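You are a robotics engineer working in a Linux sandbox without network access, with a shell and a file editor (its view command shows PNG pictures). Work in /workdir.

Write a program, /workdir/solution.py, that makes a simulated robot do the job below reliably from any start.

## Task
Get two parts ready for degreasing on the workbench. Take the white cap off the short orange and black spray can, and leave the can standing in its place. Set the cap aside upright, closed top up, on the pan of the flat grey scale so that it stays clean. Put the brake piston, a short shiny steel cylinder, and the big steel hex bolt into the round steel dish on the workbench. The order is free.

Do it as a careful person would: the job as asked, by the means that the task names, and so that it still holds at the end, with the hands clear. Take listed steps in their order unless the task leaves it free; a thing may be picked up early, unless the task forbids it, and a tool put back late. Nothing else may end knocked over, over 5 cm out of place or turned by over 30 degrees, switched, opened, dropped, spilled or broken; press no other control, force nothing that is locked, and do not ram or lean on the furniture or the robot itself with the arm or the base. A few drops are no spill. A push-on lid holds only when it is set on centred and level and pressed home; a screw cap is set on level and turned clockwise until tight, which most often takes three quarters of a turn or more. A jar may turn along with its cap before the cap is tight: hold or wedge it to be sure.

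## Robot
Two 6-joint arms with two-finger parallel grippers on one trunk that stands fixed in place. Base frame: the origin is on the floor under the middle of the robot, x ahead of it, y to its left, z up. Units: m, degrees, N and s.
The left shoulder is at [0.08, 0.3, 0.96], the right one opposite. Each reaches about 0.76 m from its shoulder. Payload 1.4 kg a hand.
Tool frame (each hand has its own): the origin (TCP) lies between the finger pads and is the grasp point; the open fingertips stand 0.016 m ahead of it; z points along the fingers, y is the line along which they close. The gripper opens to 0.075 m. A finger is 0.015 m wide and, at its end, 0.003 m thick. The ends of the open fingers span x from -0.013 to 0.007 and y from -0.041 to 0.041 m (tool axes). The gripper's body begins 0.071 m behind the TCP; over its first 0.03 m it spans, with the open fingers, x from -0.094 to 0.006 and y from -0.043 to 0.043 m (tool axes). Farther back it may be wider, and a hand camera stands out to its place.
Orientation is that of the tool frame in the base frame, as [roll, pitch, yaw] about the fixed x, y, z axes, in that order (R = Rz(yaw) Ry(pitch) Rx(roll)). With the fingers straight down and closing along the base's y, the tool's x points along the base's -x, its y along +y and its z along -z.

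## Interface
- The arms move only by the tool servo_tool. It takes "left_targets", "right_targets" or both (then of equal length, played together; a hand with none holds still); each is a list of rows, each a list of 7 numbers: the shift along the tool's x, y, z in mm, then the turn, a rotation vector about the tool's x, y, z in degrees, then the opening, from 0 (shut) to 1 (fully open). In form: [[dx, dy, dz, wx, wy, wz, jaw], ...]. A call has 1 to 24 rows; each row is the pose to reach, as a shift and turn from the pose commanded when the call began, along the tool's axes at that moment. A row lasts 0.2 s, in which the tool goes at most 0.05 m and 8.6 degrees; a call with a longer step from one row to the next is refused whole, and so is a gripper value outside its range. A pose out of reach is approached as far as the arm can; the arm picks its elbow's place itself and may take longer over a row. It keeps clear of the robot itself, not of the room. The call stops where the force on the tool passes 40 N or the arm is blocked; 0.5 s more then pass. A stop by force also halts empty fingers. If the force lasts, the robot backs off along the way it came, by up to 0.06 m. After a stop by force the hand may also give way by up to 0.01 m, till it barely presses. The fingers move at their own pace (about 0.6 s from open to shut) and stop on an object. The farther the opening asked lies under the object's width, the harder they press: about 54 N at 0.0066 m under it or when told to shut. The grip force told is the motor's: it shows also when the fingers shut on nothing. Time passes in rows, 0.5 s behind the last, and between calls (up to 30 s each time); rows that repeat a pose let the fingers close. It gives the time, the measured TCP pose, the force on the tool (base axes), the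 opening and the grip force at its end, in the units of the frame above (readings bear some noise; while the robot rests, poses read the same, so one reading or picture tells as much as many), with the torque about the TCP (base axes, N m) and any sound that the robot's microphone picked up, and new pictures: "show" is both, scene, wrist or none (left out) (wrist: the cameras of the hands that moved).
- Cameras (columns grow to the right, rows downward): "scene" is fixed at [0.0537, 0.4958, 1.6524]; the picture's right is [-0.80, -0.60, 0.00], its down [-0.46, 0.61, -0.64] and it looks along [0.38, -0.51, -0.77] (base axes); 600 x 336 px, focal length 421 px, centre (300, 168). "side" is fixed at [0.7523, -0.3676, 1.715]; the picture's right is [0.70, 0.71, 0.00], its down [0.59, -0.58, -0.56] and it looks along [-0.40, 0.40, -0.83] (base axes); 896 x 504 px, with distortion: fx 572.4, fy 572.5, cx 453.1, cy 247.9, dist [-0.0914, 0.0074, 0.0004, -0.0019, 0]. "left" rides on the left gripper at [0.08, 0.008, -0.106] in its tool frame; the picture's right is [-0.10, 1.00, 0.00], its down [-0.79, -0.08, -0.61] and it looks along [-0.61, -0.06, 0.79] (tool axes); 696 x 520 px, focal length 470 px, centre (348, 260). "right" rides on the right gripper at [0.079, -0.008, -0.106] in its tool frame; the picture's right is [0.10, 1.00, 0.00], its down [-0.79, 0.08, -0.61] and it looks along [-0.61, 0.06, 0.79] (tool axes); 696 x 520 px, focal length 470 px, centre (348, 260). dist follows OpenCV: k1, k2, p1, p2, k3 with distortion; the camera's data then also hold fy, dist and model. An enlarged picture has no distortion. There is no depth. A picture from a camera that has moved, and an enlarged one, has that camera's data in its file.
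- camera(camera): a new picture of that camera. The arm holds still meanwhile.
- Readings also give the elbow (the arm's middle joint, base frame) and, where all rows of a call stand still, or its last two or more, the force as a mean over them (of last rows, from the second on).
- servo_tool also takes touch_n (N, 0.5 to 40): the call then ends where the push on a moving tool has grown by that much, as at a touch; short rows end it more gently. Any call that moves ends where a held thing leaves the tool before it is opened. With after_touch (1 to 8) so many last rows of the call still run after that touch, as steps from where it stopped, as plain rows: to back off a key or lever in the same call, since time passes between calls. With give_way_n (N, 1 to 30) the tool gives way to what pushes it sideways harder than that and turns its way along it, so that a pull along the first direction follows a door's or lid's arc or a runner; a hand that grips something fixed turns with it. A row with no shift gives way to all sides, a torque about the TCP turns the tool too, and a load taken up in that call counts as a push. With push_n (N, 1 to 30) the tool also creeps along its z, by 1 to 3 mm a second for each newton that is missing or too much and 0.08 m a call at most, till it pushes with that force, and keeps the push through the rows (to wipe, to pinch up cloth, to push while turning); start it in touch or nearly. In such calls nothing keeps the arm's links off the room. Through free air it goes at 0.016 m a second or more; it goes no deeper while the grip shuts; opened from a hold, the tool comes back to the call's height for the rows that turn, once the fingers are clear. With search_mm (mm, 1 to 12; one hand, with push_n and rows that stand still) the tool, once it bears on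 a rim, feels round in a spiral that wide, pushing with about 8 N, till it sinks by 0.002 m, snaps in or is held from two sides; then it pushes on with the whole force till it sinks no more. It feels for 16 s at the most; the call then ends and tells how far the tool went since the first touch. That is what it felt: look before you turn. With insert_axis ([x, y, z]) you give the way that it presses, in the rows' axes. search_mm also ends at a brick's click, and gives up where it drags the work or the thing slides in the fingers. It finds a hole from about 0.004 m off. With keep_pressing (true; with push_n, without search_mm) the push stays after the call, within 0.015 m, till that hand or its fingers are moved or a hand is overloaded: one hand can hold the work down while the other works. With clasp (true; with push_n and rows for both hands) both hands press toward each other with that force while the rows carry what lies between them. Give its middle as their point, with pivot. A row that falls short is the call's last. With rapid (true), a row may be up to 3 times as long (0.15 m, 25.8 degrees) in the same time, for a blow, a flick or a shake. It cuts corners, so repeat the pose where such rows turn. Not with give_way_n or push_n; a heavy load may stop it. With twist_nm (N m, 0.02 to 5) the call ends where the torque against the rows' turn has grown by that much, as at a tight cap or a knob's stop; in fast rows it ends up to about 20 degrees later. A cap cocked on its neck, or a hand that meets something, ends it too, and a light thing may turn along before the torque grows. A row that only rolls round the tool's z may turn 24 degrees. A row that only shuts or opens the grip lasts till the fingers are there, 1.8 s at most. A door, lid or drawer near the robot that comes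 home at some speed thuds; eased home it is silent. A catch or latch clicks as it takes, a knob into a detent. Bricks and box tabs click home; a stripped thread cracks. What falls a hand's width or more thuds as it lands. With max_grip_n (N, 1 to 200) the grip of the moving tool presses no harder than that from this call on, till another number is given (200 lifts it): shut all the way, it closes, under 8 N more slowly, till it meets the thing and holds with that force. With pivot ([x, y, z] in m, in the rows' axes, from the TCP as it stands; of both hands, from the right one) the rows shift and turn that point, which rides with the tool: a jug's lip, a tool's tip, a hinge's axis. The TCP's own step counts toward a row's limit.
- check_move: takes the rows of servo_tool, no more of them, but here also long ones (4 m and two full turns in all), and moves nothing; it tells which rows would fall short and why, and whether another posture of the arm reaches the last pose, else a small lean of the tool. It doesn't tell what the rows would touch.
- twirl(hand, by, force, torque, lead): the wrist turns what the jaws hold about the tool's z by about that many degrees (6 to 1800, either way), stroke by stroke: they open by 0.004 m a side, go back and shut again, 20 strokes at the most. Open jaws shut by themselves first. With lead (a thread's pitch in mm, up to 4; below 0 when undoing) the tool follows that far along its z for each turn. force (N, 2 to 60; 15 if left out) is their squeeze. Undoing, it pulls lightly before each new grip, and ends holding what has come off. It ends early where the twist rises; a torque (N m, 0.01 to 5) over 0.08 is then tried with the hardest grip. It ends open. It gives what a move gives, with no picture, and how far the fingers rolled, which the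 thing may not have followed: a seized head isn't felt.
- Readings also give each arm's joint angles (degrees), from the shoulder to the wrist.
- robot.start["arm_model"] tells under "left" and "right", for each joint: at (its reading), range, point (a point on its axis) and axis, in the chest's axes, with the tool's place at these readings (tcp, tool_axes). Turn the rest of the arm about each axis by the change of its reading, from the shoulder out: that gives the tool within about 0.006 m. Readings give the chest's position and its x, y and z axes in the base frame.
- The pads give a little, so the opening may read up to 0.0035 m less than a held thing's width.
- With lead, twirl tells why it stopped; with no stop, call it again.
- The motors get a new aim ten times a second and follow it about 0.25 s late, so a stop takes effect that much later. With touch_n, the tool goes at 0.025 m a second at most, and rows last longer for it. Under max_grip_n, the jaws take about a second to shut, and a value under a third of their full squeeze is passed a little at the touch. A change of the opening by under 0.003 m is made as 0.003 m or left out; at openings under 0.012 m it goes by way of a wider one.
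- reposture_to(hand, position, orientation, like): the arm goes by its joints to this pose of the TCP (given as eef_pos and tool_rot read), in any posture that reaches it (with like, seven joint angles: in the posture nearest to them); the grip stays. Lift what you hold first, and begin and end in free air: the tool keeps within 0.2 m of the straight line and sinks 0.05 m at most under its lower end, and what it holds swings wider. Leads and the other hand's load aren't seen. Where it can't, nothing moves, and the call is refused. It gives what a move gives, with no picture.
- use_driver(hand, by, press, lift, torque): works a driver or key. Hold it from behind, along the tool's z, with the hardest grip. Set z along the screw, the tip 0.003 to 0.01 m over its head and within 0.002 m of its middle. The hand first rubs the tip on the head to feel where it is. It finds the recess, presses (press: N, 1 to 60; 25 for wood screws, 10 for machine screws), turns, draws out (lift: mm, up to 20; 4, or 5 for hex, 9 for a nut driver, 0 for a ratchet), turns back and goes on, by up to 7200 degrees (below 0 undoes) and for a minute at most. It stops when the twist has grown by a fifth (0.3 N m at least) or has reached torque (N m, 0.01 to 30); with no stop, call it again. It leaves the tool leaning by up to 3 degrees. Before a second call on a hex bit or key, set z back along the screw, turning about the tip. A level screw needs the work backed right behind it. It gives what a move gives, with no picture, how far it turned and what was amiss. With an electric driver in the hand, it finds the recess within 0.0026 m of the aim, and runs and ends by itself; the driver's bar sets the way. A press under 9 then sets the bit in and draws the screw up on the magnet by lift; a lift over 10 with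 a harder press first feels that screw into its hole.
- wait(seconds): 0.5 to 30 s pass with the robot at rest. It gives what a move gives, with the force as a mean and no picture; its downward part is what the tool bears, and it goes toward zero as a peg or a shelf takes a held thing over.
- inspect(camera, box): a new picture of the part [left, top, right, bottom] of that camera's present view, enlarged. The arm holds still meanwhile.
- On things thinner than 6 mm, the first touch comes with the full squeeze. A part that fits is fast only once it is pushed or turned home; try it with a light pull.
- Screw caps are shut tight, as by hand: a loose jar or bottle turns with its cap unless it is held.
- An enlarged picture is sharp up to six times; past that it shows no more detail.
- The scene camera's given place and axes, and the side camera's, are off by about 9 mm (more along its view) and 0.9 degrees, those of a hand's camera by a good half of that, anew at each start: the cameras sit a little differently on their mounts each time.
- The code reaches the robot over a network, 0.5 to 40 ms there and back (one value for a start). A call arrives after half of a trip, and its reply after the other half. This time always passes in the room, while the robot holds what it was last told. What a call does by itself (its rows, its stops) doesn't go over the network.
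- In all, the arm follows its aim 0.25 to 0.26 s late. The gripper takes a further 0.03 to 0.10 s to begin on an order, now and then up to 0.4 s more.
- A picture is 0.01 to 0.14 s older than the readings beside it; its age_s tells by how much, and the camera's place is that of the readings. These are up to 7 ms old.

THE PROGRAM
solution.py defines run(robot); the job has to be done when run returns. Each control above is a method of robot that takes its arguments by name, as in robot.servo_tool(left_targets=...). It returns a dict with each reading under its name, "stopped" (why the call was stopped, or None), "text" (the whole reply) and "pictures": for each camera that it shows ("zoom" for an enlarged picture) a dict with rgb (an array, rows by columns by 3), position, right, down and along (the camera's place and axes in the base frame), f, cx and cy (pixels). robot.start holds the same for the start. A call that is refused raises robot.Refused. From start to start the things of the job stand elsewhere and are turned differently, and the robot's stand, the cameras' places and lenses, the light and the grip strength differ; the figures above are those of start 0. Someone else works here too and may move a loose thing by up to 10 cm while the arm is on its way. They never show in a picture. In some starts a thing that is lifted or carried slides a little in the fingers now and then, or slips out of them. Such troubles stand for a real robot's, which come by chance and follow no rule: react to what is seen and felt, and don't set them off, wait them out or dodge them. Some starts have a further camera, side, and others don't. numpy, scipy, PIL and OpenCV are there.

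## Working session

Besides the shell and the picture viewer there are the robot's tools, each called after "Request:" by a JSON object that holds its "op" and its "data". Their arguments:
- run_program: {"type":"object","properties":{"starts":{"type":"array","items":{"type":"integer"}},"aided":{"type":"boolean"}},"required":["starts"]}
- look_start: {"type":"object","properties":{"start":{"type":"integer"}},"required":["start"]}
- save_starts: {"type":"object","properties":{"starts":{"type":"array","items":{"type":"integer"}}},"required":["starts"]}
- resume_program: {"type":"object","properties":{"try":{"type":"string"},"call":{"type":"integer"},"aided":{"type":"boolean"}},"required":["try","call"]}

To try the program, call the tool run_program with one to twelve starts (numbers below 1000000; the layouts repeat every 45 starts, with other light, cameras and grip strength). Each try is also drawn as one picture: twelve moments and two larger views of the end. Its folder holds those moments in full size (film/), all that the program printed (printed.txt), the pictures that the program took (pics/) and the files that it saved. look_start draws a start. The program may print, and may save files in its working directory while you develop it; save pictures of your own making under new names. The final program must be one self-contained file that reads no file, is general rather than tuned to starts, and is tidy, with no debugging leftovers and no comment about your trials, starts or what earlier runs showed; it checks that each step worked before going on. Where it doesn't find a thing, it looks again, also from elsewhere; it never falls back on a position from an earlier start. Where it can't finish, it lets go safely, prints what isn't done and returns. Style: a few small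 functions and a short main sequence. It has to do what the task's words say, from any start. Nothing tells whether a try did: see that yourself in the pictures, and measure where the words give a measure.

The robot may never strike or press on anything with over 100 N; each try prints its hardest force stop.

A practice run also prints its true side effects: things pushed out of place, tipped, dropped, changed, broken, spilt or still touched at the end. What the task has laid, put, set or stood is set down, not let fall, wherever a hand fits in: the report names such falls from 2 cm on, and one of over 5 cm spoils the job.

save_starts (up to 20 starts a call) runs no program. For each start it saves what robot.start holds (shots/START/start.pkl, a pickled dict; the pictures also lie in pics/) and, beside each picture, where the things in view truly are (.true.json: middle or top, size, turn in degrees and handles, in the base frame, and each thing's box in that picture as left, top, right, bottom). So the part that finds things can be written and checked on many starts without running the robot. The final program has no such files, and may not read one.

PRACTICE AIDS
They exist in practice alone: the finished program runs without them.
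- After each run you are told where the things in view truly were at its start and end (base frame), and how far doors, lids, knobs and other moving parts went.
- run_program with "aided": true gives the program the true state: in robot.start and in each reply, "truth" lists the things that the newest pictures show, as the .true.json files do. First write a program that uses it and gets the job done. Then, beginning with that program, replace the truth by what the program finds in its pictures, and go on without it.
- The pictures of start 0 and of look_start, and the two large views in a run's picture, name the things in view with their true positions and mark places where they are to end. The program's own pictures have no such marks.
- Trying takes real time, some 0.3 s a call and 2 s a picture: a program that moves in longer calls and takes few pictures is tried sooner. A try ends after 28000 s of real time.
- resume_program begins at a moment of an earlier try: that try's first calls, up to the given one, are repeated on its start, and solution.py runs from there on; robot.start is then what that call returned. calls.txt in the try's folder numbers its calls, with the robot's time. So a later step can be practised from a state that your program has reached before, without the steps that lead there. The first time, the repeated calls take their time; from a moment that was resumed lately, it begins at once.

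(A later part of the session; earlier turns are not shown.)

```bash
cd /workdir/dev; cat src/c_find.py src/d_arm.py
```

```text
# ---------------------------------------------------------------- shapes

def arc(along, radius, count, span=150):
    """Points and tangents on a ring about the axis, centred on the side that faces the camera."""
    angle = np.radians(span) * ((np.arange(count) + 0.5) / count - 0.5)
    sin, cos = np.sin(angle), np.cos(angle)
    return np.c_[radius * sin, -radius * cos, np.full(count, along), cos, sin, 0 * sin]


def line(start, end, count):
    run = np.subtract(end, start)
    return np.c_[np.linspace(start, end, count), np.tile(run / np.linalg.norm(run), (count, 1))]


def flanks(start, end, radius, count):
    return np.concatenate([line([x, 0, start], [x, 0, end], count) for x in (radius, -radius)])


def rectangle(near, far, half, z, count):
    corners = np.array([[near, -half, z], [far, -half, z], [far, half, z], [near, half, z]])
    sides = zip(corners, np.roll(corners, 1, 0))
    return np.concatenate([line(0.9 * a + 0.1 * b, 0.1 * a + 0.9 * b, count) for a, b in sides])


class Shape:
    """A thing's edges, colours and bulk in its own axes.

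    Round things have their axis along z; `lying` is the height of that axis where it is level.
    A match is beyond doubt from the score `good` on, and a view counts in full from `detail` pixels a metre on.
    """

    def __init__(self, outline, colours=(), bulk=(), good=0.58, detail=1000, turns=(0,), lying=None, boxy=False):
        self.parts = [(name, np.concatenate(rows)) for name, *rows in [("outline", *outline), *colours]]
        self.bulk, self.good, self.fair, self.detail = np.array(bulk), good, 0.75 * good, detail
        self.turns, self.lying, self.boxy = np.radians(turns), lying, boxy

    def drums(self, spot):
        """The upright drums that enclose the thing; bulk holds their x, y, height, bore and radius."""
        centres = place(shift(*spot[:3]) @ turn(2, spot[3]), self.bulk[:, :3] * [1, 1, 0])
        return np.c_[centres, spot[2] + self.bulk[:, 2], self.bulk[:, 3:]]

    def frames(self, spots, eye):
        """The shape's axes at the spots; a round shape turns its -y side to the eye, and its +z end if it has no head."""
        frames = shift(*(spots[:, :3] + [0, 0, self.lying or 0]).T) @ turn(2, spots[:, 3])
        if not self.boxy:
            axis, to_eye = frames[:, :3, 0 if self.lying else 2].copy(), eye - frames[:, :3, 3]
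            if self.turns.max() < np.pi:
                axis[(axis * to_eye).sum(1) < 0] *= -1
            side = np.cross(axis, to_eye)
            side /= np.linalg.norm(side, axis=1, keepdims=True)
            frames[:, :3, :3] = np.stack([side, np.cross(axis, side), axis], -1)
        return frames

    def evidence(self, view, spots, sharp=False):
        """For each part and spot: the agreement with the view, and the share that is in sight."""
        frames = np.linalg.inv(view.pose) @ self.frames(spots, view.pose[:3, 3])
        to_picture, distance, found = np.float32(view.lens @ frames[:, :3]), view.distance(spots)[:, None], []
        for name, rows in self.parts:
            points = to_picture[..., :3] @ np.float32(rows[:, :3].T) + to_picture[..., 3:]
            seen = points[:, :2] / np.maximum(points[:, 2:], 1e-3)
            where = view.pixels(np.moveaxis(seen, 1, -1))
            if name == "outline":
                tangents = to_picture[..., :3] @ np.float32(rows[:, 3:].T)
                du, dv = np.moveaxis(tangents[:, :2] - seen * tangents[:, 2:], 1, 0)
                cos, sin = (field.take(where) for field in view.edges[sharp])
                match = (cos * (du * du - dv * dv) + sin * (2 * du * dv)) / (du * du + dv * dv + 1e-9)
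            else:
                match = view.colours[name].take(where)
            shows = view.clear.take(where) >= (FAR if name == "wood" else distance)
            found.append([(match * shows).mean(1) / 127, shows.mean(1)])
        detail = view.lens[0, 0] / np.linalg.norm(frames[:, :3, 3], axis=1)
        return np.array(found) * np.minimum(detail / self.detail, 1) ** 3 * np.clip(3 * found[0][1] - 0.6, 0, 1)

    def sight(self, views, spot):
        return sum(self.evidence(view, spot[None])[0, 1, 0] for view in views)

    def score(self, views, spots, sharp=False):
        """Edge agreement over all the views, marked down for wrong colours, except in the mirroring dish."""
        match, sight = np.moveaxis(sum(self.evidence(view, spots, sharp) for view in views), 1, 0)
        colours = np.minimum(0.2 + 1.2 * (match[1:] + 0.04) / (sight[1:] + 0.1), 1).prod(0)
        in_dish = spots[:, 2] == BENCH + DISH_FLOOR
        return match[0] / (sight[0] + 0.15) * np.where(in_dish, self.good / 0.4, colours)

    def refine(self, views, spot, reach=0.005, rise=0.0):
        """Score and place of the best match close to the spot."""
        swing = (len(self.turns) > 1) / abs(self.parts[0][1][:, :3]).max()
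        for step, spans in ((0.0012, (reach, reach, rise, 0.005 * bool(swing))),
                            (0.0005, 0.0015 * np.array([1, 1, bool(rise), bool(swing)]))):
            steps = grid(*(np.arange(-int(span / step), int(span / step) + 1) for span in spans))
            spots = spot + steps * step * [1, 1, 1, swing]
            spot = spots[self.score(views, spots, sharp=step < 0.001).argmax()]
        return self.score(views, spot[None])[0], spot

    def proposals(self, view, places):
        """A few spots that match best in one view, well apart from each other."""
        places, found = places[view.clear.take(view.pixels(view.project(places))) > view.distance(places)], np.zeros((0, 5))
        for some in np.array_split(places, 1 + len(places) * len(self.turns) // 4000):
            spots = np.c_[np.repeat(some, len(self.turns), 0), np.tile(self.turns, len(some))]
            found = np.r_[found, np.c_[spots, self.score([view], spots)]]
            found = found[np.argsort(-found[:, 4])[:2000]]
        for _ in range(6):
            if len(found):
                yield found[0, :4]
                found = found[apart(found, found[0]) > 0.02]

    def search(self, views, places):
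        """Score and spot of the best match at any of the places (x, y, z)."""
        best = 0.0, np.r_[places[0], 0]
        for view in views:
            best = max([best, *(self.refine(views, spot) for spot in self.proposals(view, places))], key=itemgetter(0))
            if best[0] > 1.15 * self.good:
                break
        return best


SHAPES = {
    "can": Shape([flanks(0.01, 0.122, 0.033, 12), arc(0.128, 0.033, 12), arc(0.002, 0.033, 8)],
                 [("orange", arc(0.122, 0.033, 8, 120))], [(0, 0, 0.176, -1, 0.034)], good=0.5),
    "tall can": Shape([flanks(0.01, 0.27, 0.0325, 14), *(arc(z, 0.0325, 8) for z in (0.002, 0.044, 0.282))],
                      [("green", *(arc(z, 0.0325, 5, 120) for z in (0.06, 0.11, 0.19, 0.27)))],
                      [(0, 0, 0.32, -1, 0.04)], good=0.42),
    "scale": Shape([rectangle(-0.072, 0.072, 0.075, 0.033, 6), rectangle(-0.125, 0.075, 0.08, 0.029, 6)],
                   [("dark", line([-0.119, -0.07, 0.029], [-0.119, 0.07, 0.029], 8))],
                   [(x, y, 0.033, -1, 0.045) for x in (-0.09, -0.025, 0.04) for y in (-0.045, 0, 0.045)],
                   turns=range(-12, 13, 3), boxy=True),
    "dish": Shape([arc(0.042, 0.074, 40, 360)], [], [(0, 0, 0.044, -1, 0.076)], good=0.62),
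    "sponge": Shape([rectangle(-0.032, 0.032, 0.047, 0.03, 6)], [("green", rectangle(-0.022, 0.022, 0.038, 0.03, 3))],
                    [(x, y, 0.032, -1, 0.023) for x in (-0.012, 0.012) for y in (-0.028, 0, 0.028)],
                    turns=range(-12, 13, 4), boxy=True),
    "tin": Shape([arc(0.025, 0.033, 24, 360), arc(0, 0.034, 8)], [("orange", arc(0.023, 0.02, 8, 360))],
                 [(0, 0, 0.026, -1, 0.036)]),
    "cap": Shape([arc(0.0445, 0.0318, 20, 360), flanks(0.005, 0.038, 0.033, 5), arc(0, 0.033, 10)],
                 [("pale", arc(0.02, 0.033, 6, 100), arc(0.046, 0.02, 6, 360))], [(0, 0, 0.046, -1, 0.034)],
                 good=0.5),
    "piston": Shape([arc(0.03, 0.0167, 24, 360), flanks(0.008, 0.026, 0.017, 3), arc(0, 0.017, 4, 120)],
                    [("odd", arc(0.03, 0.013, 8, 360)), ("wood", flanks(0.005, 0.03, 0.026, 4))],
                    [(0, 0, 0.03, -1, 0.017)], detail=1200),
    "bolt": Shape([flanks(-0.012, 0.026, 0.005, 7), arc(0.03, 0.005, 3), arc(-0.0205, 0.0122, 10, 300),
                   arc(-0.03, 0.008, 3, 120)],
                  [("odd", flanks(-0.015, 0.026, 0.0025, 6)), ("odd", flanks(-0.027, -0.021, 0.007, 3)),
                   *(("wood", line([x, 0, -0.003], [x, 0, 0.032], 4)) for x in (0.013, -0.013)),
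                   ("wood", flanks(-0.042, -0.048, 0.003, 2), flanks(-0.03, -0.015, 0.021, 2)),
                   ("wood", flanks(0.039, 0.047, 0.002, 3))],
                  [(-0.023, 0, 0.018, -1, 0.012), *((x, 0, 0.013, -1, 0.007) for x in (-0.006, 0.004, 0.014, 0.024))],
                  good=0.36, detail=1400, turns=range(0, 360, 12), lying=0.0065),
}
TOPPLED_PISTON = Shape([flanks(-0.012, 0.012, 0.017, 4), arc(0.015, 0.0167, 16, 360), arc(-0.015, 0.0167, 8, 160)],
                       [("odd", line([0, -0.012, -0.011], [0, -0.012, 0.011], 4)), ("wood", flanks(-0.012, 0.012, 0.028, 3))],
                       [(0, 0, 0.034, -1, 0.02)], good=0.5, detail=1200, turns=range(0, 180, 12), lying=0.017)
DISH_WALL = np.array([(0, 0, 0, 0.042, 0.068, 0.076), (0, 0, 0, 0.027, 0.062, 0.07)])
CAPPED_CAN = Shape([flanks(0.06, 0.168, 0.033, 16), arc(0.128, 0.033, 14), arc(0.1745, 0.0318, 14)],
                   [("orange", arc(0.122, 0.033, 8, 120))])
OPEN_FINGERS = Shape([line(np.multiply(start, [1, side, 1]), np.multiply(end, [1, side, 1]), count) / ([1000] * 3 + [1] * 3)
                      for side in (1, -1) for start, end, count in (
                          ((5, 37.5, 14.5), (-4, 37.5, 14.5), 4), ((-6, 37.5, 13), (-19, 37.5, -2.3), 5),
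                          ((7, 40.2, 11.5), (7, 43.5, -8.5), 6), ((7, 45, -13), (7, 50.5, -28), 3),
                          ((6.5, 38, 14.5), (6.5, 39.3, 14.5), 2))], boxy=True)


def camera_mount(pictures, given):
    """The hand camera's pose on the tool, corrected by where the open fingers show in its pictures."""
    view = View({**pictures[0], "rgb": np.float32(np.mean([picture["rgb"] for picture in pictures], 0))}, given)
    return shift(*-OPEN_FINGERS.refine([view], np.zeros(4), reach=0.014, rise=0.014)[1][:3]) @ given


# ---------------------------------------------------------------- arms

def chains(*rows):
    """Balls (x, y, z, radius) from rows of (first ball, last ball, count) in millimetres."""
    return np.concatenate([np.linspace(*row) for row in rows]) / 1000


FINGER = chains(([1, 2, 10, 6], [-5, 12, -52, 14], 6), ([-10, 4, -1, 8], [-50, 11, -46, 14], 5),
                ([-28, 12, -55, 14], [-83, 11, -60, 13], 4))
PALM = chains(*(([-8, y, -74, 15], [-80, y, -74, 15], 4) for y in (-28, 0, 28)),
              ([-46, 0, -100, 33], [-44, 0, -170, 31], 3), ([-5, 0, -120, 7], [60, 0, -120, 7], 6))
WRIST = chains(([0, 0, 0, 45], [-60, 0, 74, 45], 3))
LOWER_ARM = chains(([-20, 0, 0, 60], [-20, 0, 210, 50], 5))
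NO_LOAD = np.zeros((0, 4))


def step_sizes(origin, poses):
    """Shift (mm) and turn (degrees) from origin to each pose, in the origin's axes."""
    relative = np.linalg.inv(origin) @ poses
    return np.c_[relative[:, :3, 3] * 1000, Rotation.from_matrix(relative[:, :3, :3]).as_rotvec(degrees=True)]


class Arm:
    """One arm, moved in true poses: its readings are corrected by the calibration."""

    def __init__(self, robot, readings, name, side):
        self.robot, self.readings, self.name, self.side = robot, readings, name, side
        self.base = np.array([0.06, 0.3 * side, 0.96])
        self.opening, self.load = FULL_OPENING, NO_LOAD
        self.cargo = None               # the load's name
        self.grasp = None               # the hand's height above the load's foot, and its tilt
        self.error = np.zeros(15)       # joint offsets, base shift, tool twist
        self.mount = np.linalg.inv(self.reading()) @ camera_pose(robot.start["pictures"][name])

    def width(self):
        return self.readings[f"{self.name}_grip_width"]

    def force(self):
        return self.readings[f"{self.name}_force"]

    def reading(self):
        spin = Rotation.from_euler("xyz", self.readings[f"{self.name}_tool_rot"], degrees=True)
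        return frame(self.readings[f"{self.name}_eef_pos"], spin)

    def true(self, readings, error=None):
        error = self.error if error is None else error
        return links(self.base + error[6:9], joints(self.base, readings)[0] + error[:6])[2] @ twist(error[9:])

    def pose(self):
        return self.true(self.reading())

    def joints(self, poses):
        """Joint readings at true poses, and the reach that is left to spare."""
        q, spare = joints(self.base + self.error[6:9], poses @ np.linalg.inv(twist(self.error[9:])))
        return q - self.error[:6], spare

    def slack(self, poses):
        """How far the poses lie within the arm's reach and its joints' ranges, as a length."""
        q, spare = self.joints(poses)
        return np.minimum(spare, 0.1 * np.minimum(q - JOINT_LOW, JOINT_HIGH - q).min(-1))

    def bearing(self, point):
        return np.degrees(np.arctan2(point[..., 1] - self.base[1], point[..., 0] - self.base[0]))

    def polar(self, radius, bearing, z, heading, tilt):
        """Tool pose about the shoulder; the angles count toward the robot's middle."""
        angle = np.radians(-self.side * bearing)
        point = np.r_[self.base[:2] + radius * np.array([np.cos(angle), np.sin(angle)]), z]
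        return aim(point, -self.side * heading, tilt)

    def balls(self, poses=None, opening=None):
        """The balls that make up the arm and its load, the fingers first."""
        poses = self.pose() if poses is None else poses
        half = np.multiply.outer(self.width() if opening is None else opening, [0, 0.5, 0, 0])[..., None, :]
        elbow, wrist, _ = links(self.base, joints(self.base, poses)[0])
        rest = np.r_[self.load, PALM, [[0.086, 0.008 * self.side, -0.117, 0.015]]]
        parts = ((poses, FINGER + half), (poses, (FINGER + half) * [1, -1, 1, 1]), (poses, rest),
                 (wrist, WRIST), (elbow, LOWER_ARM))
        centres = np.concatenate([place(pose, part[..., :3]) for pose, part in parts], -2)
        radii = np.r_[FINGER, FINGER, rest, WRIST, LOWER_ARM][:, 3:]
        return np.concatenate([centres, np.broadcast_to(radii, centres[..., :1].shape)], -1)

    def swing(self, start, goal, count):
        """Poses from start to goal, with all the joints turning evenly."""
        part = np.linspace(0, 1, count + 1)[1:, None]
        q = self.joints(start)[0][..., None, :] * (1 - part) + self.joints(goal)[0][..., None, :] * part
        return self.true(links(self.base, q)[2])

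    def way(self, start, goal, count=300):
        """Poses from start to goal: straight if they are near, else by the joints."""
        step = step_sizes(start, goal[None])[0]
        if np.linalg.norm(step[:3]) > 90 or np.linalg.norm(step[3:]) > 20:
            return self.swing(start, goal, count)
        parts = np.linspace(0, 1, count + 1)[1:, None] * step
        poses = shift(*parts[:, :3].T / 1000)
        poses[:, :3, :3] = Rotation.from_rotvec(parts[:, 3:], degrees=True).as_matrix()
        return start @ poses

    def move(self, *goals, pace=1.0, **options):
        """Go smoothly through the goals; returns why the arm was stopped, if it was."""
        stops = [self.pose(), *goals]
        path = np.concatenate([stops[:1], *(self.way(a, b) for a, b in zip(stops, stops[1:]))])
        path = links(self.base, self.joints(path)[0])[2]
        steps = step_sizes(path[:-1], path[1:])
        length = np.cumsum(np.maximum(np.linalg.norm(steps[:, :3], axis=1) / 38,
                                      np.linalg.norm(steps[:, 3:], axis=1) / 6.5)) / pace
        ease = (1 - np.cos(np.linspace(0, np.pi, int(length[-1] * 1.4) + 2)[1:-1])) / 2
        path = np.r_[[self.reading()], path[1:][np.r_[np.searchsorted(length, ease * length[-1]), -1]]]
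        for first in range(0, len(path) - 1, 24):
            stopped = self.send(step_sizes(path[first], path[first + 1:first + 25]), **options)
            if stopped:
                return stopped

    def send(self, steps, **options):
        rows = [[*map(float, step), float(np.clip(self.opening / FULL_OPENING, 0, 1))] for step in steps]
        self.readings.update(self.robot.servo_tool(**{f"{self.name}_targets": rows}, **options))
        return self.readings["stopped"]

    def reach(self, *goals, pace=1.0, within=0.02):
        """Go through the goals, then creep up to the last one; `within` may differ along the tool's axes."""
        for _ in range(7):
            stopped = self.move(*goals, pace=pace)
            if stopped:
                raise Trouble(f"the {self.name} hand was stopped: {stopped}")
            goals = goals[-1:]
            if np.all(abs(np.linalg.solve(self.pose(), goals[0])[:3, 3]) < within):
                break

    def lower(self, pose):
        """Sink to the pose, or until something bears the hand; the soft joints keep that push light."""
        for _ in range(3):
            if self.pose()[2, 3] > pose[2, 3] + 0.001:
                self.move(raised(pose, -0.002), pace=0.25)

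    def holds(self):
        return self.opening == 0 and self.width() > 0.004

    def grip(self, opening, **options):
        self.opening = opening
        self.send(np.zeros((2, 6)), **options)
        return self.width()

    def shot(self):
        return self.robot.camera(camera=self.name)["pictures"][self.name], self.reading(), self.width()

    def view(self, picture, reading, width):
        pose = self.true(reading)
        return View(picture, pose @ self.mount).hide_balls(self.balls(pose, width))


class Eyes:
    """The scene camera, and the calibration of both hands against it."""

    def __init__(self, robot, arms):
        self.robot, self.arms = robot, arms
        self.plain = robot.start["pictures"]["scene"]
        self.size = np.array(self.plain["rgb"].shape[1::-1])
        self.given, self.error = camera_pose(self.plain), np.zeros(6)
        self.reference, self.pattern, self.samples = None, None, {arm: [] for arm in arms}

    def view(self, picture):
        view = View(picture, self.given @ twist(self.error))
        return view.hide_balls(np.concatenate([arm.balls() for arm in self.arms]))

    def part(self, corner):
        box = [int(value) for value in (*corner, *(corner + self.size // 3))]
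        return self.robot.inspect(camera="scene", box=box)["pictures"]["zoom"]

    def close_up(self, point):
        centre = View(self.plain, self.given @ twist(self.error)).project(point)
        return self.view(self.part(np.clip(centre - self.size // 6, 0, self.size - self.size // 3).astype(int)))

    def whole(self):
        """The scene camera's whole picture, put together from enlarged parts."""
        whole = {key: self.plain[key] * 3 for key in ("f", "cx", "cy")}
        whole["rgb"] = np.zeros((*self.size[::-1] * 3, 3), np.uint8)
        for corner in grid(range(3), range(3)) * (self.size // 3):
            part, (left, top), (width, height) = self.part(corner), corner * 3, self.size // 3 * 3
            warp = np.array([[1, 0, -left], [0, 1, -top], [0, 0, 1]]) @ lens_of(whole) @ np.linalg.inv(lens_of(part))
            whole["rgb"][top:top + height, left:left + width] = cv2.warpPerspective(
                part["rgb"], warp, (int(width), int(height)), borderMode=cv2.BORDER_REPLICATE)
        if self.reference is None:
            self.reference = View(whole, self.given)
            self.pattern = self.reference.grain()
        return whole

    def register(self, arm, shot):
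        """Refine the calibration by a hand's picture, if enough of its grain is recognised."""
        fresh = not self.samples[arm]
        for nudge in np.radians(np.r_[[[0, 0, 0]], np.eye(3), -np.eye(3)] * 4)[:7 if fresh else 1]:
            view = arm.view(*shot)
            view.pose = view.pose @ twist(np.r_[0, 0, 0, nudge])
            here, there = match_grain(view, self.pattern, 60 if fresh else 35)
            if len(here) >= (30 if fresh else 18):
                some = np.linspace(0, len(here) - 1, min(len(here), 50)).astype(int)
                self.samples[arm].append((shot[1], view.rays(here[some]), self.reference.rays(there[some])))
                return self.adjust()

    def adjust(self):
        """Fit the errors of the scene camera and both arms to all the matched grain."""
        arm_spread = [0.01, 0.01, 0.015, 0.05, 0.04, 0.03] + [0.012] * 3 + [0.002] * 3 + [0.01, 0.01, 0.04]
        spread = np.r_[[0.006] * 3, [0.009] * 3, arm_spread, arm_spread]

        def misfit(scaled):
            scene, *errors = np.split(scaled * spread, [6, 21])
            gaps, scene = [scaled], self.given @ twist(scene)
            for arm, error in zip(self.arms, errors):
                readings = np.reshape([sample[0] for sample in self.samples[arm]], (-1, 4, 4))
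                for pose, (_, here, there) in zip(arm.true(readings, error) @ arm.mount, self.samples[arm]):
                    points = on_bench(pose, here)
                    scatter = 0.001 + np.sum((points - pose[:3, 3]) ** 2, 1, keepdims=True) / (pose[2, 3] - BENCH) / 150
                    gaps.append(((points - on_bench(scene, there))[:, :2] / scatter).ravel())
            return np.concatenate(gaps)

        now = np.concatenate([self.error, *(arm.error for arm in self.arms)]) / spread
        fit = least_squares(misfit, now, max_nfev=8)
        self.error, self.arms[0].error, self.arms[1].error = np.split(fit.x * spread, [6, 21])
```

```bash
cd /workdir/dev; cat src/z_dev.py; cat n.sh; cat sm.py; cat t_plan.py; cat mk.sh; cat ed.py
```

```text
# ---- development only
import pickle, time, builtins, traceback
LOG=[]; NOTES=[]; TRUE={}
TN={'lid':'cap','brake piston':'piston','M10 hex bolt':'bolt','steel parts dish':'dish','scale pan':'scale','brake cleaner can':'tall can','small capped brake cleaner can':'can'}
def fmt(x):
    if isinstance(x,(np.ndarray,np.floating,float)): return str(np.round(np.float64(x),4).tolist())
    if isinstance(x,(tuple,list)): return '('+' '.join(fmt(y) for y in x)+')'
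    if isinstance(x,Arm): return x.name
    if isinstance(x,(Workshop,Shape)) or callable(x): return ''
    return str(x)
def note(*a): NOTES.append(' '.join(fmt(x) for x in a))
def truths(r):
    for t in r.get('truth') or []:
        if t['name'] in TN:
            n=TN[t['name']]; c=np.array(t.get('centre') or t['top']); 
            if n not in TRUE or np.linalg.norm(TRUE[n][0]-c)>.002 or abs(TRUE[n][1]-t.get('tilt',0))>2: note('      TRUE',n,c,'yaw',t['yaw'],'tilt',t.get('tilt')); TRUE[n]=c,t.get('tilt',0),t['yaw']
class Rec:
    def __init__(s,robot): s.r=robot; s.start=robot.start; s.Refused=robot.Refused; truths(s.start)
    def __getattr__(s,name):
        def f(**kw):
            r=getattr(s.r,name)(**kw); LOG.append(((name,kw),r))
            if name=='servo_tool':
                h='left' if 'left_targets' in kw else 'right'
                extra=[l for l in r['text'].split('\n') if not any(k in l for k in('eef_pos','tool_rot','_force','mean force','torque:','grip_width','joint angles','elbow','chest','time_s','joints allow','stopped'))]
                note('   #%d'%len(LOG),r['time_s'],h[0],len(kw[h+'_targets']),'r',str(np.round(kw[h+'_targets'][-1],1).tolist()).replace(' ',''),{k:v for k,v in kw.items() if 'targets' not in k} or '','->',r[h+'_eef_pos'],'F',r[h+'_force'],'w',r[h+'_grip_width'],(r['stopped'] or '')[:110],extra or '')
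            truths(r); return r
        return f
def traced(owner,name,show=lambda a,r:r,enter=False):
    get=(lambda:owner[name]) if isinstance(owner,dict) else (lambda:getattr(owner,name))
    if isinstance(owner,dict) and name not in owner or not isinstance(owner,dict) and not hasattr(owner,name): return
    old=get()
    def new(*a,**k):
        t=time.process_time()
        if enter and name in('fetch','deliver','work_off','back_out','survey','set_down') and SH: snap(name)
        if enter: note('>>',name,*[x for x in a if not isinstance(x,np.ndarray) or x.size<8])
        try: r=old(*a,**k)
        except Trouble as e:
            if not getattr(e,'told',0): note('!! TROUBLE in',name,e); e.told=1
            raise
        if not enter:
            out=show(a,r)
            if out is not NotImplemented: note(name,out,'[%d %.1fs]'%(len(LOG),time.process_time()-t))
        return r
    owner.__setitem__(name,new) if isinstance(owner,dict) else setattr(owner,name,new)
SH=[]; SN={}; VIEWS=[]
def snap(name):
    import copy
    sh=SH[0]; e=sh.eyes
    SN[len(LOG)]=copy.deepcopy(dict(spots=sh.spots,arms=[{k:v for k,v in a.__dict__.items() if k not in('robot','readings')} for a in sh.arms],eye=e.error,samples=[e.samples[a] for a in sh.arms]))
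_wi=Workshop.__init__
def wi(s,r): SH.append(s); _wi(s,r)
Workshop.__init__=wi
_se=Shape.search
def se(s,views,places):
    if s is SHAPES['can'] and len(views)>3: VIEWS.append((len(LOG),dict(SH[0].spots),dict(TRUE),[(cv2.imencode('.jpg',v.rgb,[1,97])[1],v.lens,v.pose,cv2.imencode('.png',np.uint8(v.clear>0))[1]) for v in views]))
    return _se(s,views,places)
Shape.search=se
def sname(s): return [k for k,v in SHAPES.items() if v is s][0] if s in SHAPES.values() else 'Topp' if s is TOPPLED_PISTON else '?'
def caller(n=3):
    import sys; return sys._getframe(n).f_code.co_name
traced(Shape,'search',lambda a,r:(sname(a[0]),len(a[1]),r))
traced(Shape,'refine',lambda a,r:NotImplemented if caller() in('search','<genexpr>') else (sname(a[0]),r,'moved',(r[1]-a[2])*1000//.1/10,'sight',a[0].sight(a[1],r[1])))
traced(globals(),'plan',lambda a,r:(caller(),r[0],np.round(a[0](*r[0]),2)))
traced(globals(),'minimise',lambda a,r:(caller(),r) if caller()=='travel' else NotImplemented)
traced(Eyes,'adjust',lambda a,r:NotImplemented)
traced(Workshop,'tour',lambda a,r:(a[1].name,len(a[0].eyes.samples[a[1]]),np.degrees(a[1].error[:6]).round(1)))
for n in('fetch','deliver','put_away','drag','set_down','close_in','work_off','back_out','put_back','hold_down'): traced(globals(),n,enter=True)
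for n in('survey','travel','peer'): traced(Workshop,n,enter=True)
_run=run
def run(robot):
    t=time.process_time()
    try: _run(Rec(robot))
    except Exception: note(traceback.format_exc()); raise
    finally:
        note('cpu',time.process_time()-t,'calls',len(LOG))
        for (n,k),r in LOG:
            for p in r.get('pictures',{}).values(): p['rgb']=cv2.imencode('.jpg',p['rgb'],[1,97])[1]
        e=SH[0].eyes; pickle.dump((SN,(e.reference.rgb,e.reference.lens,e.reference.pose),robot.start),open('snaps.pkl','wb')); pickle.dump(VIEWS,open('views.pkl','wb'))
        pickle.dump((robot.start,LOG),open('log.pkl','wb')); open('notes.txt','w').write('\n'.join(NOTES)+'\n')
_run2=run
def run(robot):
    if 'left' not in robot.start.get('pictures',{}):
        robot.start['pictures']={c:robot.camera(camera=c)['pictures'][c] for c in('scene','left','right')}
    _run2(robot)
#!/bin/bash
# n.sh run from to
sed -n "$2,$3p" /workdir/runs/$1/notes.txt | grep -v "^>> travel" | sed 's/stopped in row/STOP row/; s/the force on the tool changed by as much.*/touch/; s/; the commanded pose.*//; s/, /,/g' | cut -c1-${4:-190}
import sys,glob,re,numpy as np
for d in sorted(glob.glob('/workdir/runs/'+sys.argv[1]+'*')):
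    try: L=open(d+'/notes.txt').read().split('\n')
    except Exception: print(d,'no notes'); continue
    out=[]
    for i,l in enumerate(L):
        if l.startswith('>> survey'): out.append('|| S')
        m=re.match(r'search \((.*?) (\d+) \(([-\d.]+) \[([^\]]*)\]',l)
        if m:
            z=float(m[4].split(',')[2]); out.append(('' if int(m[2])>3 else 'LOOK:')+m[1][:2]+{.85:'',.864:'D',.883:'P',.98:'C'}.get(round(z,3),'?')+('%.2f'%float(m[3]))[1:])
        m=re.match(r'plan \((\w+) \[(.*?)\] \[(.*?)\]',l)
        if m: out.append('%s%.1f'%(m[1].replace('plan_','')[:4],min(eval(m[3]))))
        m=re.match(r'refine \((piston|Topp|bolt|cap) \(([-\d.]+) \[([^\]]*)\]',l)
        if m: out.append('l%s'%('%.2f'%float(m[2]))[1:])
        if l.startswith('>> fetch'): out.append('| '+l.split()[-1].upper())
        if l.startswith('!!'): out.append('L%d %s'%(i+1,l[11:90]))
        if l.startswith(('>> drag','>> put_away','>> peer')): out.append(l[3:].split()[0].upper())
        if 'stopped in' in l or 'Traceback' in l: out.append('L%d STOP'%(i+1))
        if l.startswith('cpu'): out.append('#'+l.split()[-1])
    print(d.split('/')[-1],' '.join(out))
from replay import *
g=module(*sorted(f for f in os.listdir('src') if f[0]<'x')); globals().update({k:v for k,v in g.items() if not k.startswith('__')})
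TN={'brake piston':'piston','M10 hex bolt':'bolt','steel parts dish':'dish','scale pan':'scale','lid':'can'}
np.set_printoptions(suppress=True,linewidth=220,precision=2)
LAST=[]; p0=plan
def plan2(m,*r,**k):
    v,l=p0(m,*r,**k); LAST[:]=[v,np.minimum(np.array(m(*v),float),.99)]; return v,l
g['plan']=plan2
class R: pass
def mk(s):
    r=R(); r.start=load(s); shop=Workshop(r); T=truth(s)
    for a in shop.arms: setp(a,a.polar(*PARK))
    for n,k in TN.items(): c=T[n].get('centre') or T[n]['top']; shop.spots[k]=np.r_[c[:2],BENCH,np.radians(T[n]['yaw'])*(k=='bolt')]
    shop.spots['tall can']=shop.spots['scale']+[.15,.015,0,0]; return shop
def setp(a,p): a.readings[a.name+'_eef_pos']=p[:3,3]; a.readings[a.name+'_tool_rot']=Rotation.from_matrix(p[:3,:3]).as_euler('xyz',degrees=True)
M=lambda:''.join('%d'%(m*10) if m>=0 else '-' for m in LAST[1])
if __name__=='__main__':
  for s in (range(int(sys.argv[1]),30,2) if ',' not in sys.argv[1] else eval(sys.argv[1])):
    try: shop=mk(s)
    except KeyError as e: print(s,e); continue
    arm=shop.right; row='%2d'%s; shop.spots['cap']=shop.spots['can']+[0,0,CAP_SEAT,0]
    def put(name,pose,w):
        arm=shop.arm_for(name); arm.readings[arm.name+'_grip_width']=w; take(shop,name,pose)
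        wh,_=plan2(lambda *wh:rest_margins(shop,name,w,*arm.grasp,*wh),*RESTING); p=rest_pose(arm,floor_for(shop,name),*arm.grasp,*wh)
        shop.spots[name]=np.r_[p[:2,3],floor_for(shop,name)[2],0]; arm.load=NO_LOAD; return f' put {wh[0]:.0f} {M()}'
    for name in('piston','bolt'):
        if len(sys.argv)>2: del shop.spots[name]; continue
        sp=shop.spots[name]; gr,l=plan_pick(shop,name); v=LAST[0]; row+=f' | {name[0]} h{v[0]-arm.bearing(sp):.0f} t{v[1]:.0f} s{v[2]:.1f} {M()}'
        if l<.15: ps,b=plan_drag(shop,name); row+=f' DRAG {np.round(LAST[0]-arm.bearing(sp)*np.array([1,0,1,0,0,1,0,0]),2)} {M()}'
        pose,w,_,_=grip_for(name,sp,*v[:3]); row+=(' ends' if w>.04 else '')+put(name,pose,w)
    try: plan_pull(shop)
    except Trouble: row+=' NOPULL'
    v=LAST[0]; c=shop.spots['can']; row+=f' | d{v[6]*1000:.0f} R {v[0]-arm.bearing(c):.0f} t{v[1]:.0f} z{v[2]*1000:.0f} r{v[5]*1000:.0f} L {v[3]-shop.left.bearing(c):.0f} t{v[4]:.0f} {M()}'
    row+=put('cap',round_can(c,*v[3:5]),.065)
    print(row,flush=True)
#!/bin/bash
cd /workdir/dev/src; cat [a-f]_*.py $1 > /workdir/solution.py; cd /workdir; python -c "import solution"
def sub(p,a,b,new):
    p='/workdir/dev/src/'+p; s=open(p).read(); i=s.index(a); j=s.index(b,i) if b else len(s); open(p,'w').write(s[:i]+new+s[j:])
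def rep(p,a,b):
    p='/workdir/dev/src/'+p; s=open(p).read(); assert a in s,a; open(p,'w').write(s.replace(a,b))
```

```bash
cd /workdir/dev; python sm.py 044; grep -nE "bolt|peer|survey" ../runs/044_start104/notes.txt | cut -c1-200 | head -80
```

```text
044_start102 || S ca.72 ta.62 sc.73 di.83 sp.79 ti.90 caC.73 piD.32 pi.77 boD.17 bo.43 | PISTON pick0.9 l.62 deli1.1 l.71 | BOLT pick0.5 l.40 deli1.0 l.31 | CAP pull0.4 deli1.0 l.46 || S ca.72 ta.59 sc.72 di.84 sp.81 ti.89 caC.22 caP.81 piD.79 boD.44 #206
044_start104 || S ca.64 ta.47 sc.82 di.84 sp.77 ti.89 caC.65 piD.43 pi.79 boD.20 bo.21 PEER peer0.7 PEER peer0.7 l.37 boD.20 bo.20 PEER peer0.7 PEER peer0.7 l.16 boD.20 bo.20 PEER peer0.8 PEER peer0.8 l.20 | PISTON pick0.8 l.72 deli1.0 l.71 | BOLT L133 in fetch the bolt is not to be found || S ca.64 ta.46 sc.81 di.79 sp.81 ti.88 caC.61 piD.76 boD.29 bo.25 PEER peer0.8 PEER peer0.8 l.12 boD.28 bo.25 PEER peer0.8 PEER peer0.8 l.12 boD.26 bo.25 PEER peer0.8 PEER peer0.8 l.29 | BOLT L216 in fetch the bolt is not to be found || S ca.67 ta.56 sc.81 di.82 sp.76 ti.85 caC.69 piD.84 boD.29 bo.35 PEER peer0.7 PEER peer0.7 l.43 | CAP pull0.8 deli1.0 l.55 | BOLT pick0.3 l.31 deli1.0 || S ca.64 ta.49 sc.70 di.79 sp.77 ti.73 caC.22 caP.81 piD.76 boD.38 #315
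044_start106 || S ca.59 ta.63 sc.72 di.81 sp.75 ti.86 caC.68 piD.33 pi.70 boD.19 bo.48 | PISTON pick0.9 l.69 deli1.0 l.86 | BOLT pick0.7 l.49 deli1.0 l.10 LOOK:boD.48 | CAP pull0.6 deli1.0 l.60 || S ca.57 ta.63 sc.65 di.81 sp.81 ti.87 caC.10 caP.74 piD.81 boD.39 #198
044_start107 || S ca.64 ta.63 sc.67 di.81 sp.72 ti.85 caC.56 caP.19 ca.26 piD.30 pi.83 boD.18 bo.34 PEER peer0.6 PEER peer0.6 l.48 | PISTON pick0.5 l.75 deli1.0 l.62 | BOLT pick-1.1 drag0.4 DRAG l.60 l.59 pick0.5 l.36 L147 STOP L149 in fetch the right hand was stopped: stopped in row 4 (right hand): the held th L149 STOP || S ca.60 ta.60 sc.81 di.81 sp.72 ti.83 caC.69 piD.68 boD.24 bo.33 PEER peer0.7 PEER peer0.7 l.53 | BOLT pick0.8 l.36 deli0.6 l.21 | CAP pull-0.0 L250 in fetch the hands cannot both get at the can || S ca.60 ta.66 sc.68 di.79 sp.71 ti.85 caC.55 caP.19 ca.27 piD.72 boD.38 | CAP pull0.0 L338 STOP deli1.0 || S ca.59 ta.57 sc.60 di.81 sp.71 ti.83 caC.20 caP.65 piD.66 boD.36 #339
044_start108 || S ca.77 ta.57 sc.75 di.79 sp.78 ti.78 caC.61 piD.30 pi.72 boD.19 bo.51 | PISTON pick0.9 l.67 deli1.1 l.95 | BOLT pick0.8 l.60 deli1.1 l.34 | CAP pull1.0 deli1.0 l.56 || S ca.75 ta.28 sc.67 di.72 sp.76 ti.83 caC.22 caP.68 piD.89 boD.42 #206
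044_start74 || S ca.64 ta.52 sc.79 di.77 sp.71 ti.78 caC.63 piD.27 pi.81 boD.21 bo.46 | PISTON pick0.8 l.67 deli1.0 l.63 | BOLT pick0.8 l.48 deli0.9 l.07 LOOK:boD.42 | CAP pull0.5 deli1.0 l.32 || S ca.61 ta.58 sc.76 di.80 sp.69 ti.79 caC.24 caP.80 piD.64 boD.41 #205
6:      TRUE bolt [0.631, -0.271, 0.858] yaw -11.0 tilt 0
14:>> survey 
52:search (bolt 11 (0.1985 [0.3899, -0.2828, 0.864, 5.286])) [37 4.7s]
53:search (bolt 11 (0.2122 [0.6247, -0.2778, 0.85, 6.1137])) [37 40.6s]
54:>> peer  right [0.6247, -0.2778, 0.85, 6.1137] -35
55:plan (peer [-29.518, 33.2117, 0.1073] [1.58, 0.99, 0.99, 1.38, 0.73, 0.96]) [37 0.6s]
58:>> peer  right [0.6247, -0.2778, 0.85, 6.1137] 35
59:plan (peer [30.7935, 32.4982, 0.1063] [1.52, 0.99, 0.98, 1.16, 0.73, 0.97]) [39 0.6s]
62:refine (bolt (0.3732 [0.6305, -0.2841, 0.85, 6.0837]) moved [5.8, -6.4, 0.0, -30.1] sight 2.0) [41 0.1s]
65:search (bolt 11 (0.1985 [0.3899, -0.2828, 0.864, 5.286])) [42 4.4s]
66:search (bolt 11 (0.2022 [0.6614, -0.0757, 0.85, 4.9871])) [42 38.7s]
67:>> peer  right [0.6614, -0.0757, 0.85, 4.9871] -35
68:plan (peer [1.635, 42.9915, 0.1267] [0.88, 1.46, 1.13, 0.93, 0.68, 0.76]) [42 0.4s]
72:>> peer  right [0.6614, -0.0757, 0.85, 4.9871] 35
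73:plan (peer [18.619, 49.3448, 0.1376] [0.99, 2.21, 0.98, 0.98, 0.66, 0.89]) [44 0.5s]
76:refine (bolt (0.1595 [0.6672, -0.0805, 0.85, 4.9771]) moved [5.8, -4.8, 0.0, -10.0] sight 2.0) [46 0.1s]
79:search (bolt 11 (0.1985 [0.3899, -0.2828, 0.864, 5.286])) [47 4.3s]
80:search (bolt 11 (0.1965 [0.6673, 0.0241, 0.85, 4.9865])) [47 32.4s]
81:>> peer  right [0.3899, -0.2828, 0.864, 5.286] -35
82:plan (peer [-35.0055, 15.2507, 0.08] [1.23, 1.16, 1.06, 11.4, 0.8, 1.0]) [47 0.6s]
85:>> peer  right [0.3899, -0.2828, 0.864, 5.286] 35
86:plan (peer [35.0013, 12.309, 0.08] [1.25, 1.07, 1.11, 11.18, 0.8, 1.0]) [49 0.4s]
89:refine (bolt (0.2026 [0.3952, -0.2886, 0.864, 5.396]) moved [5.3, -5.9, 0.0, 110.0] sight 2.0) [51 0.2s]
129:>> fetch  bolt
133:!! TROUBLE in fetch the bolt is not to be found
136:>> survey 
173:search (bolt 11 (0.2887 [0.4364, -0.3363, 0.864, 4.5177])) [115 4.7s]
174:search (bolt 11 (0.2546 [0.6303, -0.2838, 0.85, 6.0571])) [115 45.2s]
175:>> peer  right [0.4364, -0.3363, 0.864, 4.5177] -35
176:plan (peer [-34.9971, 14.5501, 0.08] [1.24, 1.06, 1.07, 8.94, 0.8, 1.0]) [115 0.6s]
179:>> peer  right [0.4364, -0.3363, 0.864, 4.5177] 35
180:plan (peer [35.0088, 14.6986, 0.08] [1.24, 1.09, 1.07, 9.06, 0.8, 1.0]) [117 0.5s]
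183:refine (bolt (0.115 [0.4316, -0.3409, 0.864, 4.5177]) moved [-4.9, -4.6, 0.0, 0.0] sight 2.0) [119 0.2s]
186:search (bolt 11 (0.2763 [0.443, -0.3373, 0.864, 4.5516])) [120 4.5s]
187:search (bolt 11 (0.2546 [0.6303, -0.2838, 0.85, 6.0571])) [120 40.0s]
188:>> peer  right [0.443, -0.3373, 0.864, 4.5516] -35
189:plan (peer [-35.001, 17.1098, 0.08] [1.22, 1.18, 1.02, 8.74, 0.8, 1.0]) [120 0.6s]
192:>> peer  right [0.443, -0.3373, 0.864, 4.5516] 35
193:plan (peer [34.999, 14.6776, 0.08] [1.24, 1.07, 1.07, 8.73, 0.8, 1.0]) [122 0.6s]
196:refine (bolt (0.1195 [0.4476, -0.3327, 0.864, 4.6482]) moved [4.5, 4.5, 0.0, 96.6] sight 1.8) [124 0.1s]
199:search (bolt 11 (0.2575 [0.4459, -0.3131, 0.864, 2.9422])) [125 4.1s]
200:search (bolt 11 (0.2546 [0.6303, -0.2838, 0.85, 6.0571])) [125 38.9s]
201:>> peer  right [0.4459, -0.3131, 0.864, 2.9422] -35
202:plan (peer [-34.999, 15.0309, 0.08] [1.23, 1.07, 1.06, 8.53, 0.8, 1.0]) [125 0.6s]
205:>> peer  right [0.4459, -0.3131, 0.864, 2.9422] 35
206:plan (peer [35.0006, 15.263, 0.08] [1.23, 1.1, 1.06, 8.59, 0.8, 1.0]) [127 0.6s]
209:refine (bolt (0.2901 [0.45, -0.3109, 0.864, 2.9488]) moved [4.0, 2.1, 0.0, 6.6] sight 1.6) [129 0.2s]
212:>> fetch  bolt
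216:!! TROUBLE in fetch the bolt is not to be found
219:>> survey 
254:search (bolt 11 (0.2906 [0.4614, -0.3501, 0.864, 1.0239])) [166 4.8s]
255:search (bolt 11 (0.3455 [0.6311, -0.2853, 0.85, 6.0904])) [166 36.8s]
256:>> peer  right [0.6311, -0.2853, 0.85, 6.0904] -35
257:plan (peer [-28.4666, 32.7623, 0.1066] [1.67, 1.0, 0.98, 1.02, 0.73, 0.96]) [166 0.6s]
260:>> peer  right [0.6311, -0.2853, 0.85, 6.0904] 35
261:plan (peer [29.8089, 33.6501, 0.1078] [1.52, 1.14, 0.99, 1.0, 0.73, 0.97]) [168 0.6s]
264:refine (bolt (0.4316 [0.633, -0.2855, 0.85, 6.0504]) moved [1.9, -0.2, 0.0, -40.1] sight 2.0) [170 0.2s]
380:>> fetch  bolt
393:refine (bolt (0.3066 [0.6325, -0.2826, 0.85, 6.1637]) moved [-0.5, 2.9, 0.0, 113.3] sight 1.0033) [256 0.1s]
400:      TRUE bolt [0.636, -0.265, 0.858] yaw -42.0 tilt 1
402:      TRUE bolt [0.618, -0.267, 0.868] yaw -42.0 tilt 6
404:      TRUE bolt [0.629, -0.262, 0.908] yaw -41.0 tilt 1
405:>> deliver  bolt
412:      TRUE bolt [0.418, -0.317, 0.917] yaw -33.0 tilt 1
415:      TRUE bolt [0.417, -0.318, 0.891] yaw -32.0 tilt 1
417:      TRUE bolt [0.415, -0.318, 0.886] yaw -32.0 tilt 1
420:      TRUE bolt [0.416, -0.318, 0.872] yaw -32.0 tilt 1
422:      TRUE bolt [0.419, -0.318, 0.873] yaw -32.0 tilt 1
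426:      TRUE bolt [0.417, -0.32, 0.872] yaw -32.0 tilt 0
430:>> survey 
468:search (bolt 11 (0.3842 [0.4182, -0.3339, 0.864, 5.7515])) [315 3.5s]
```

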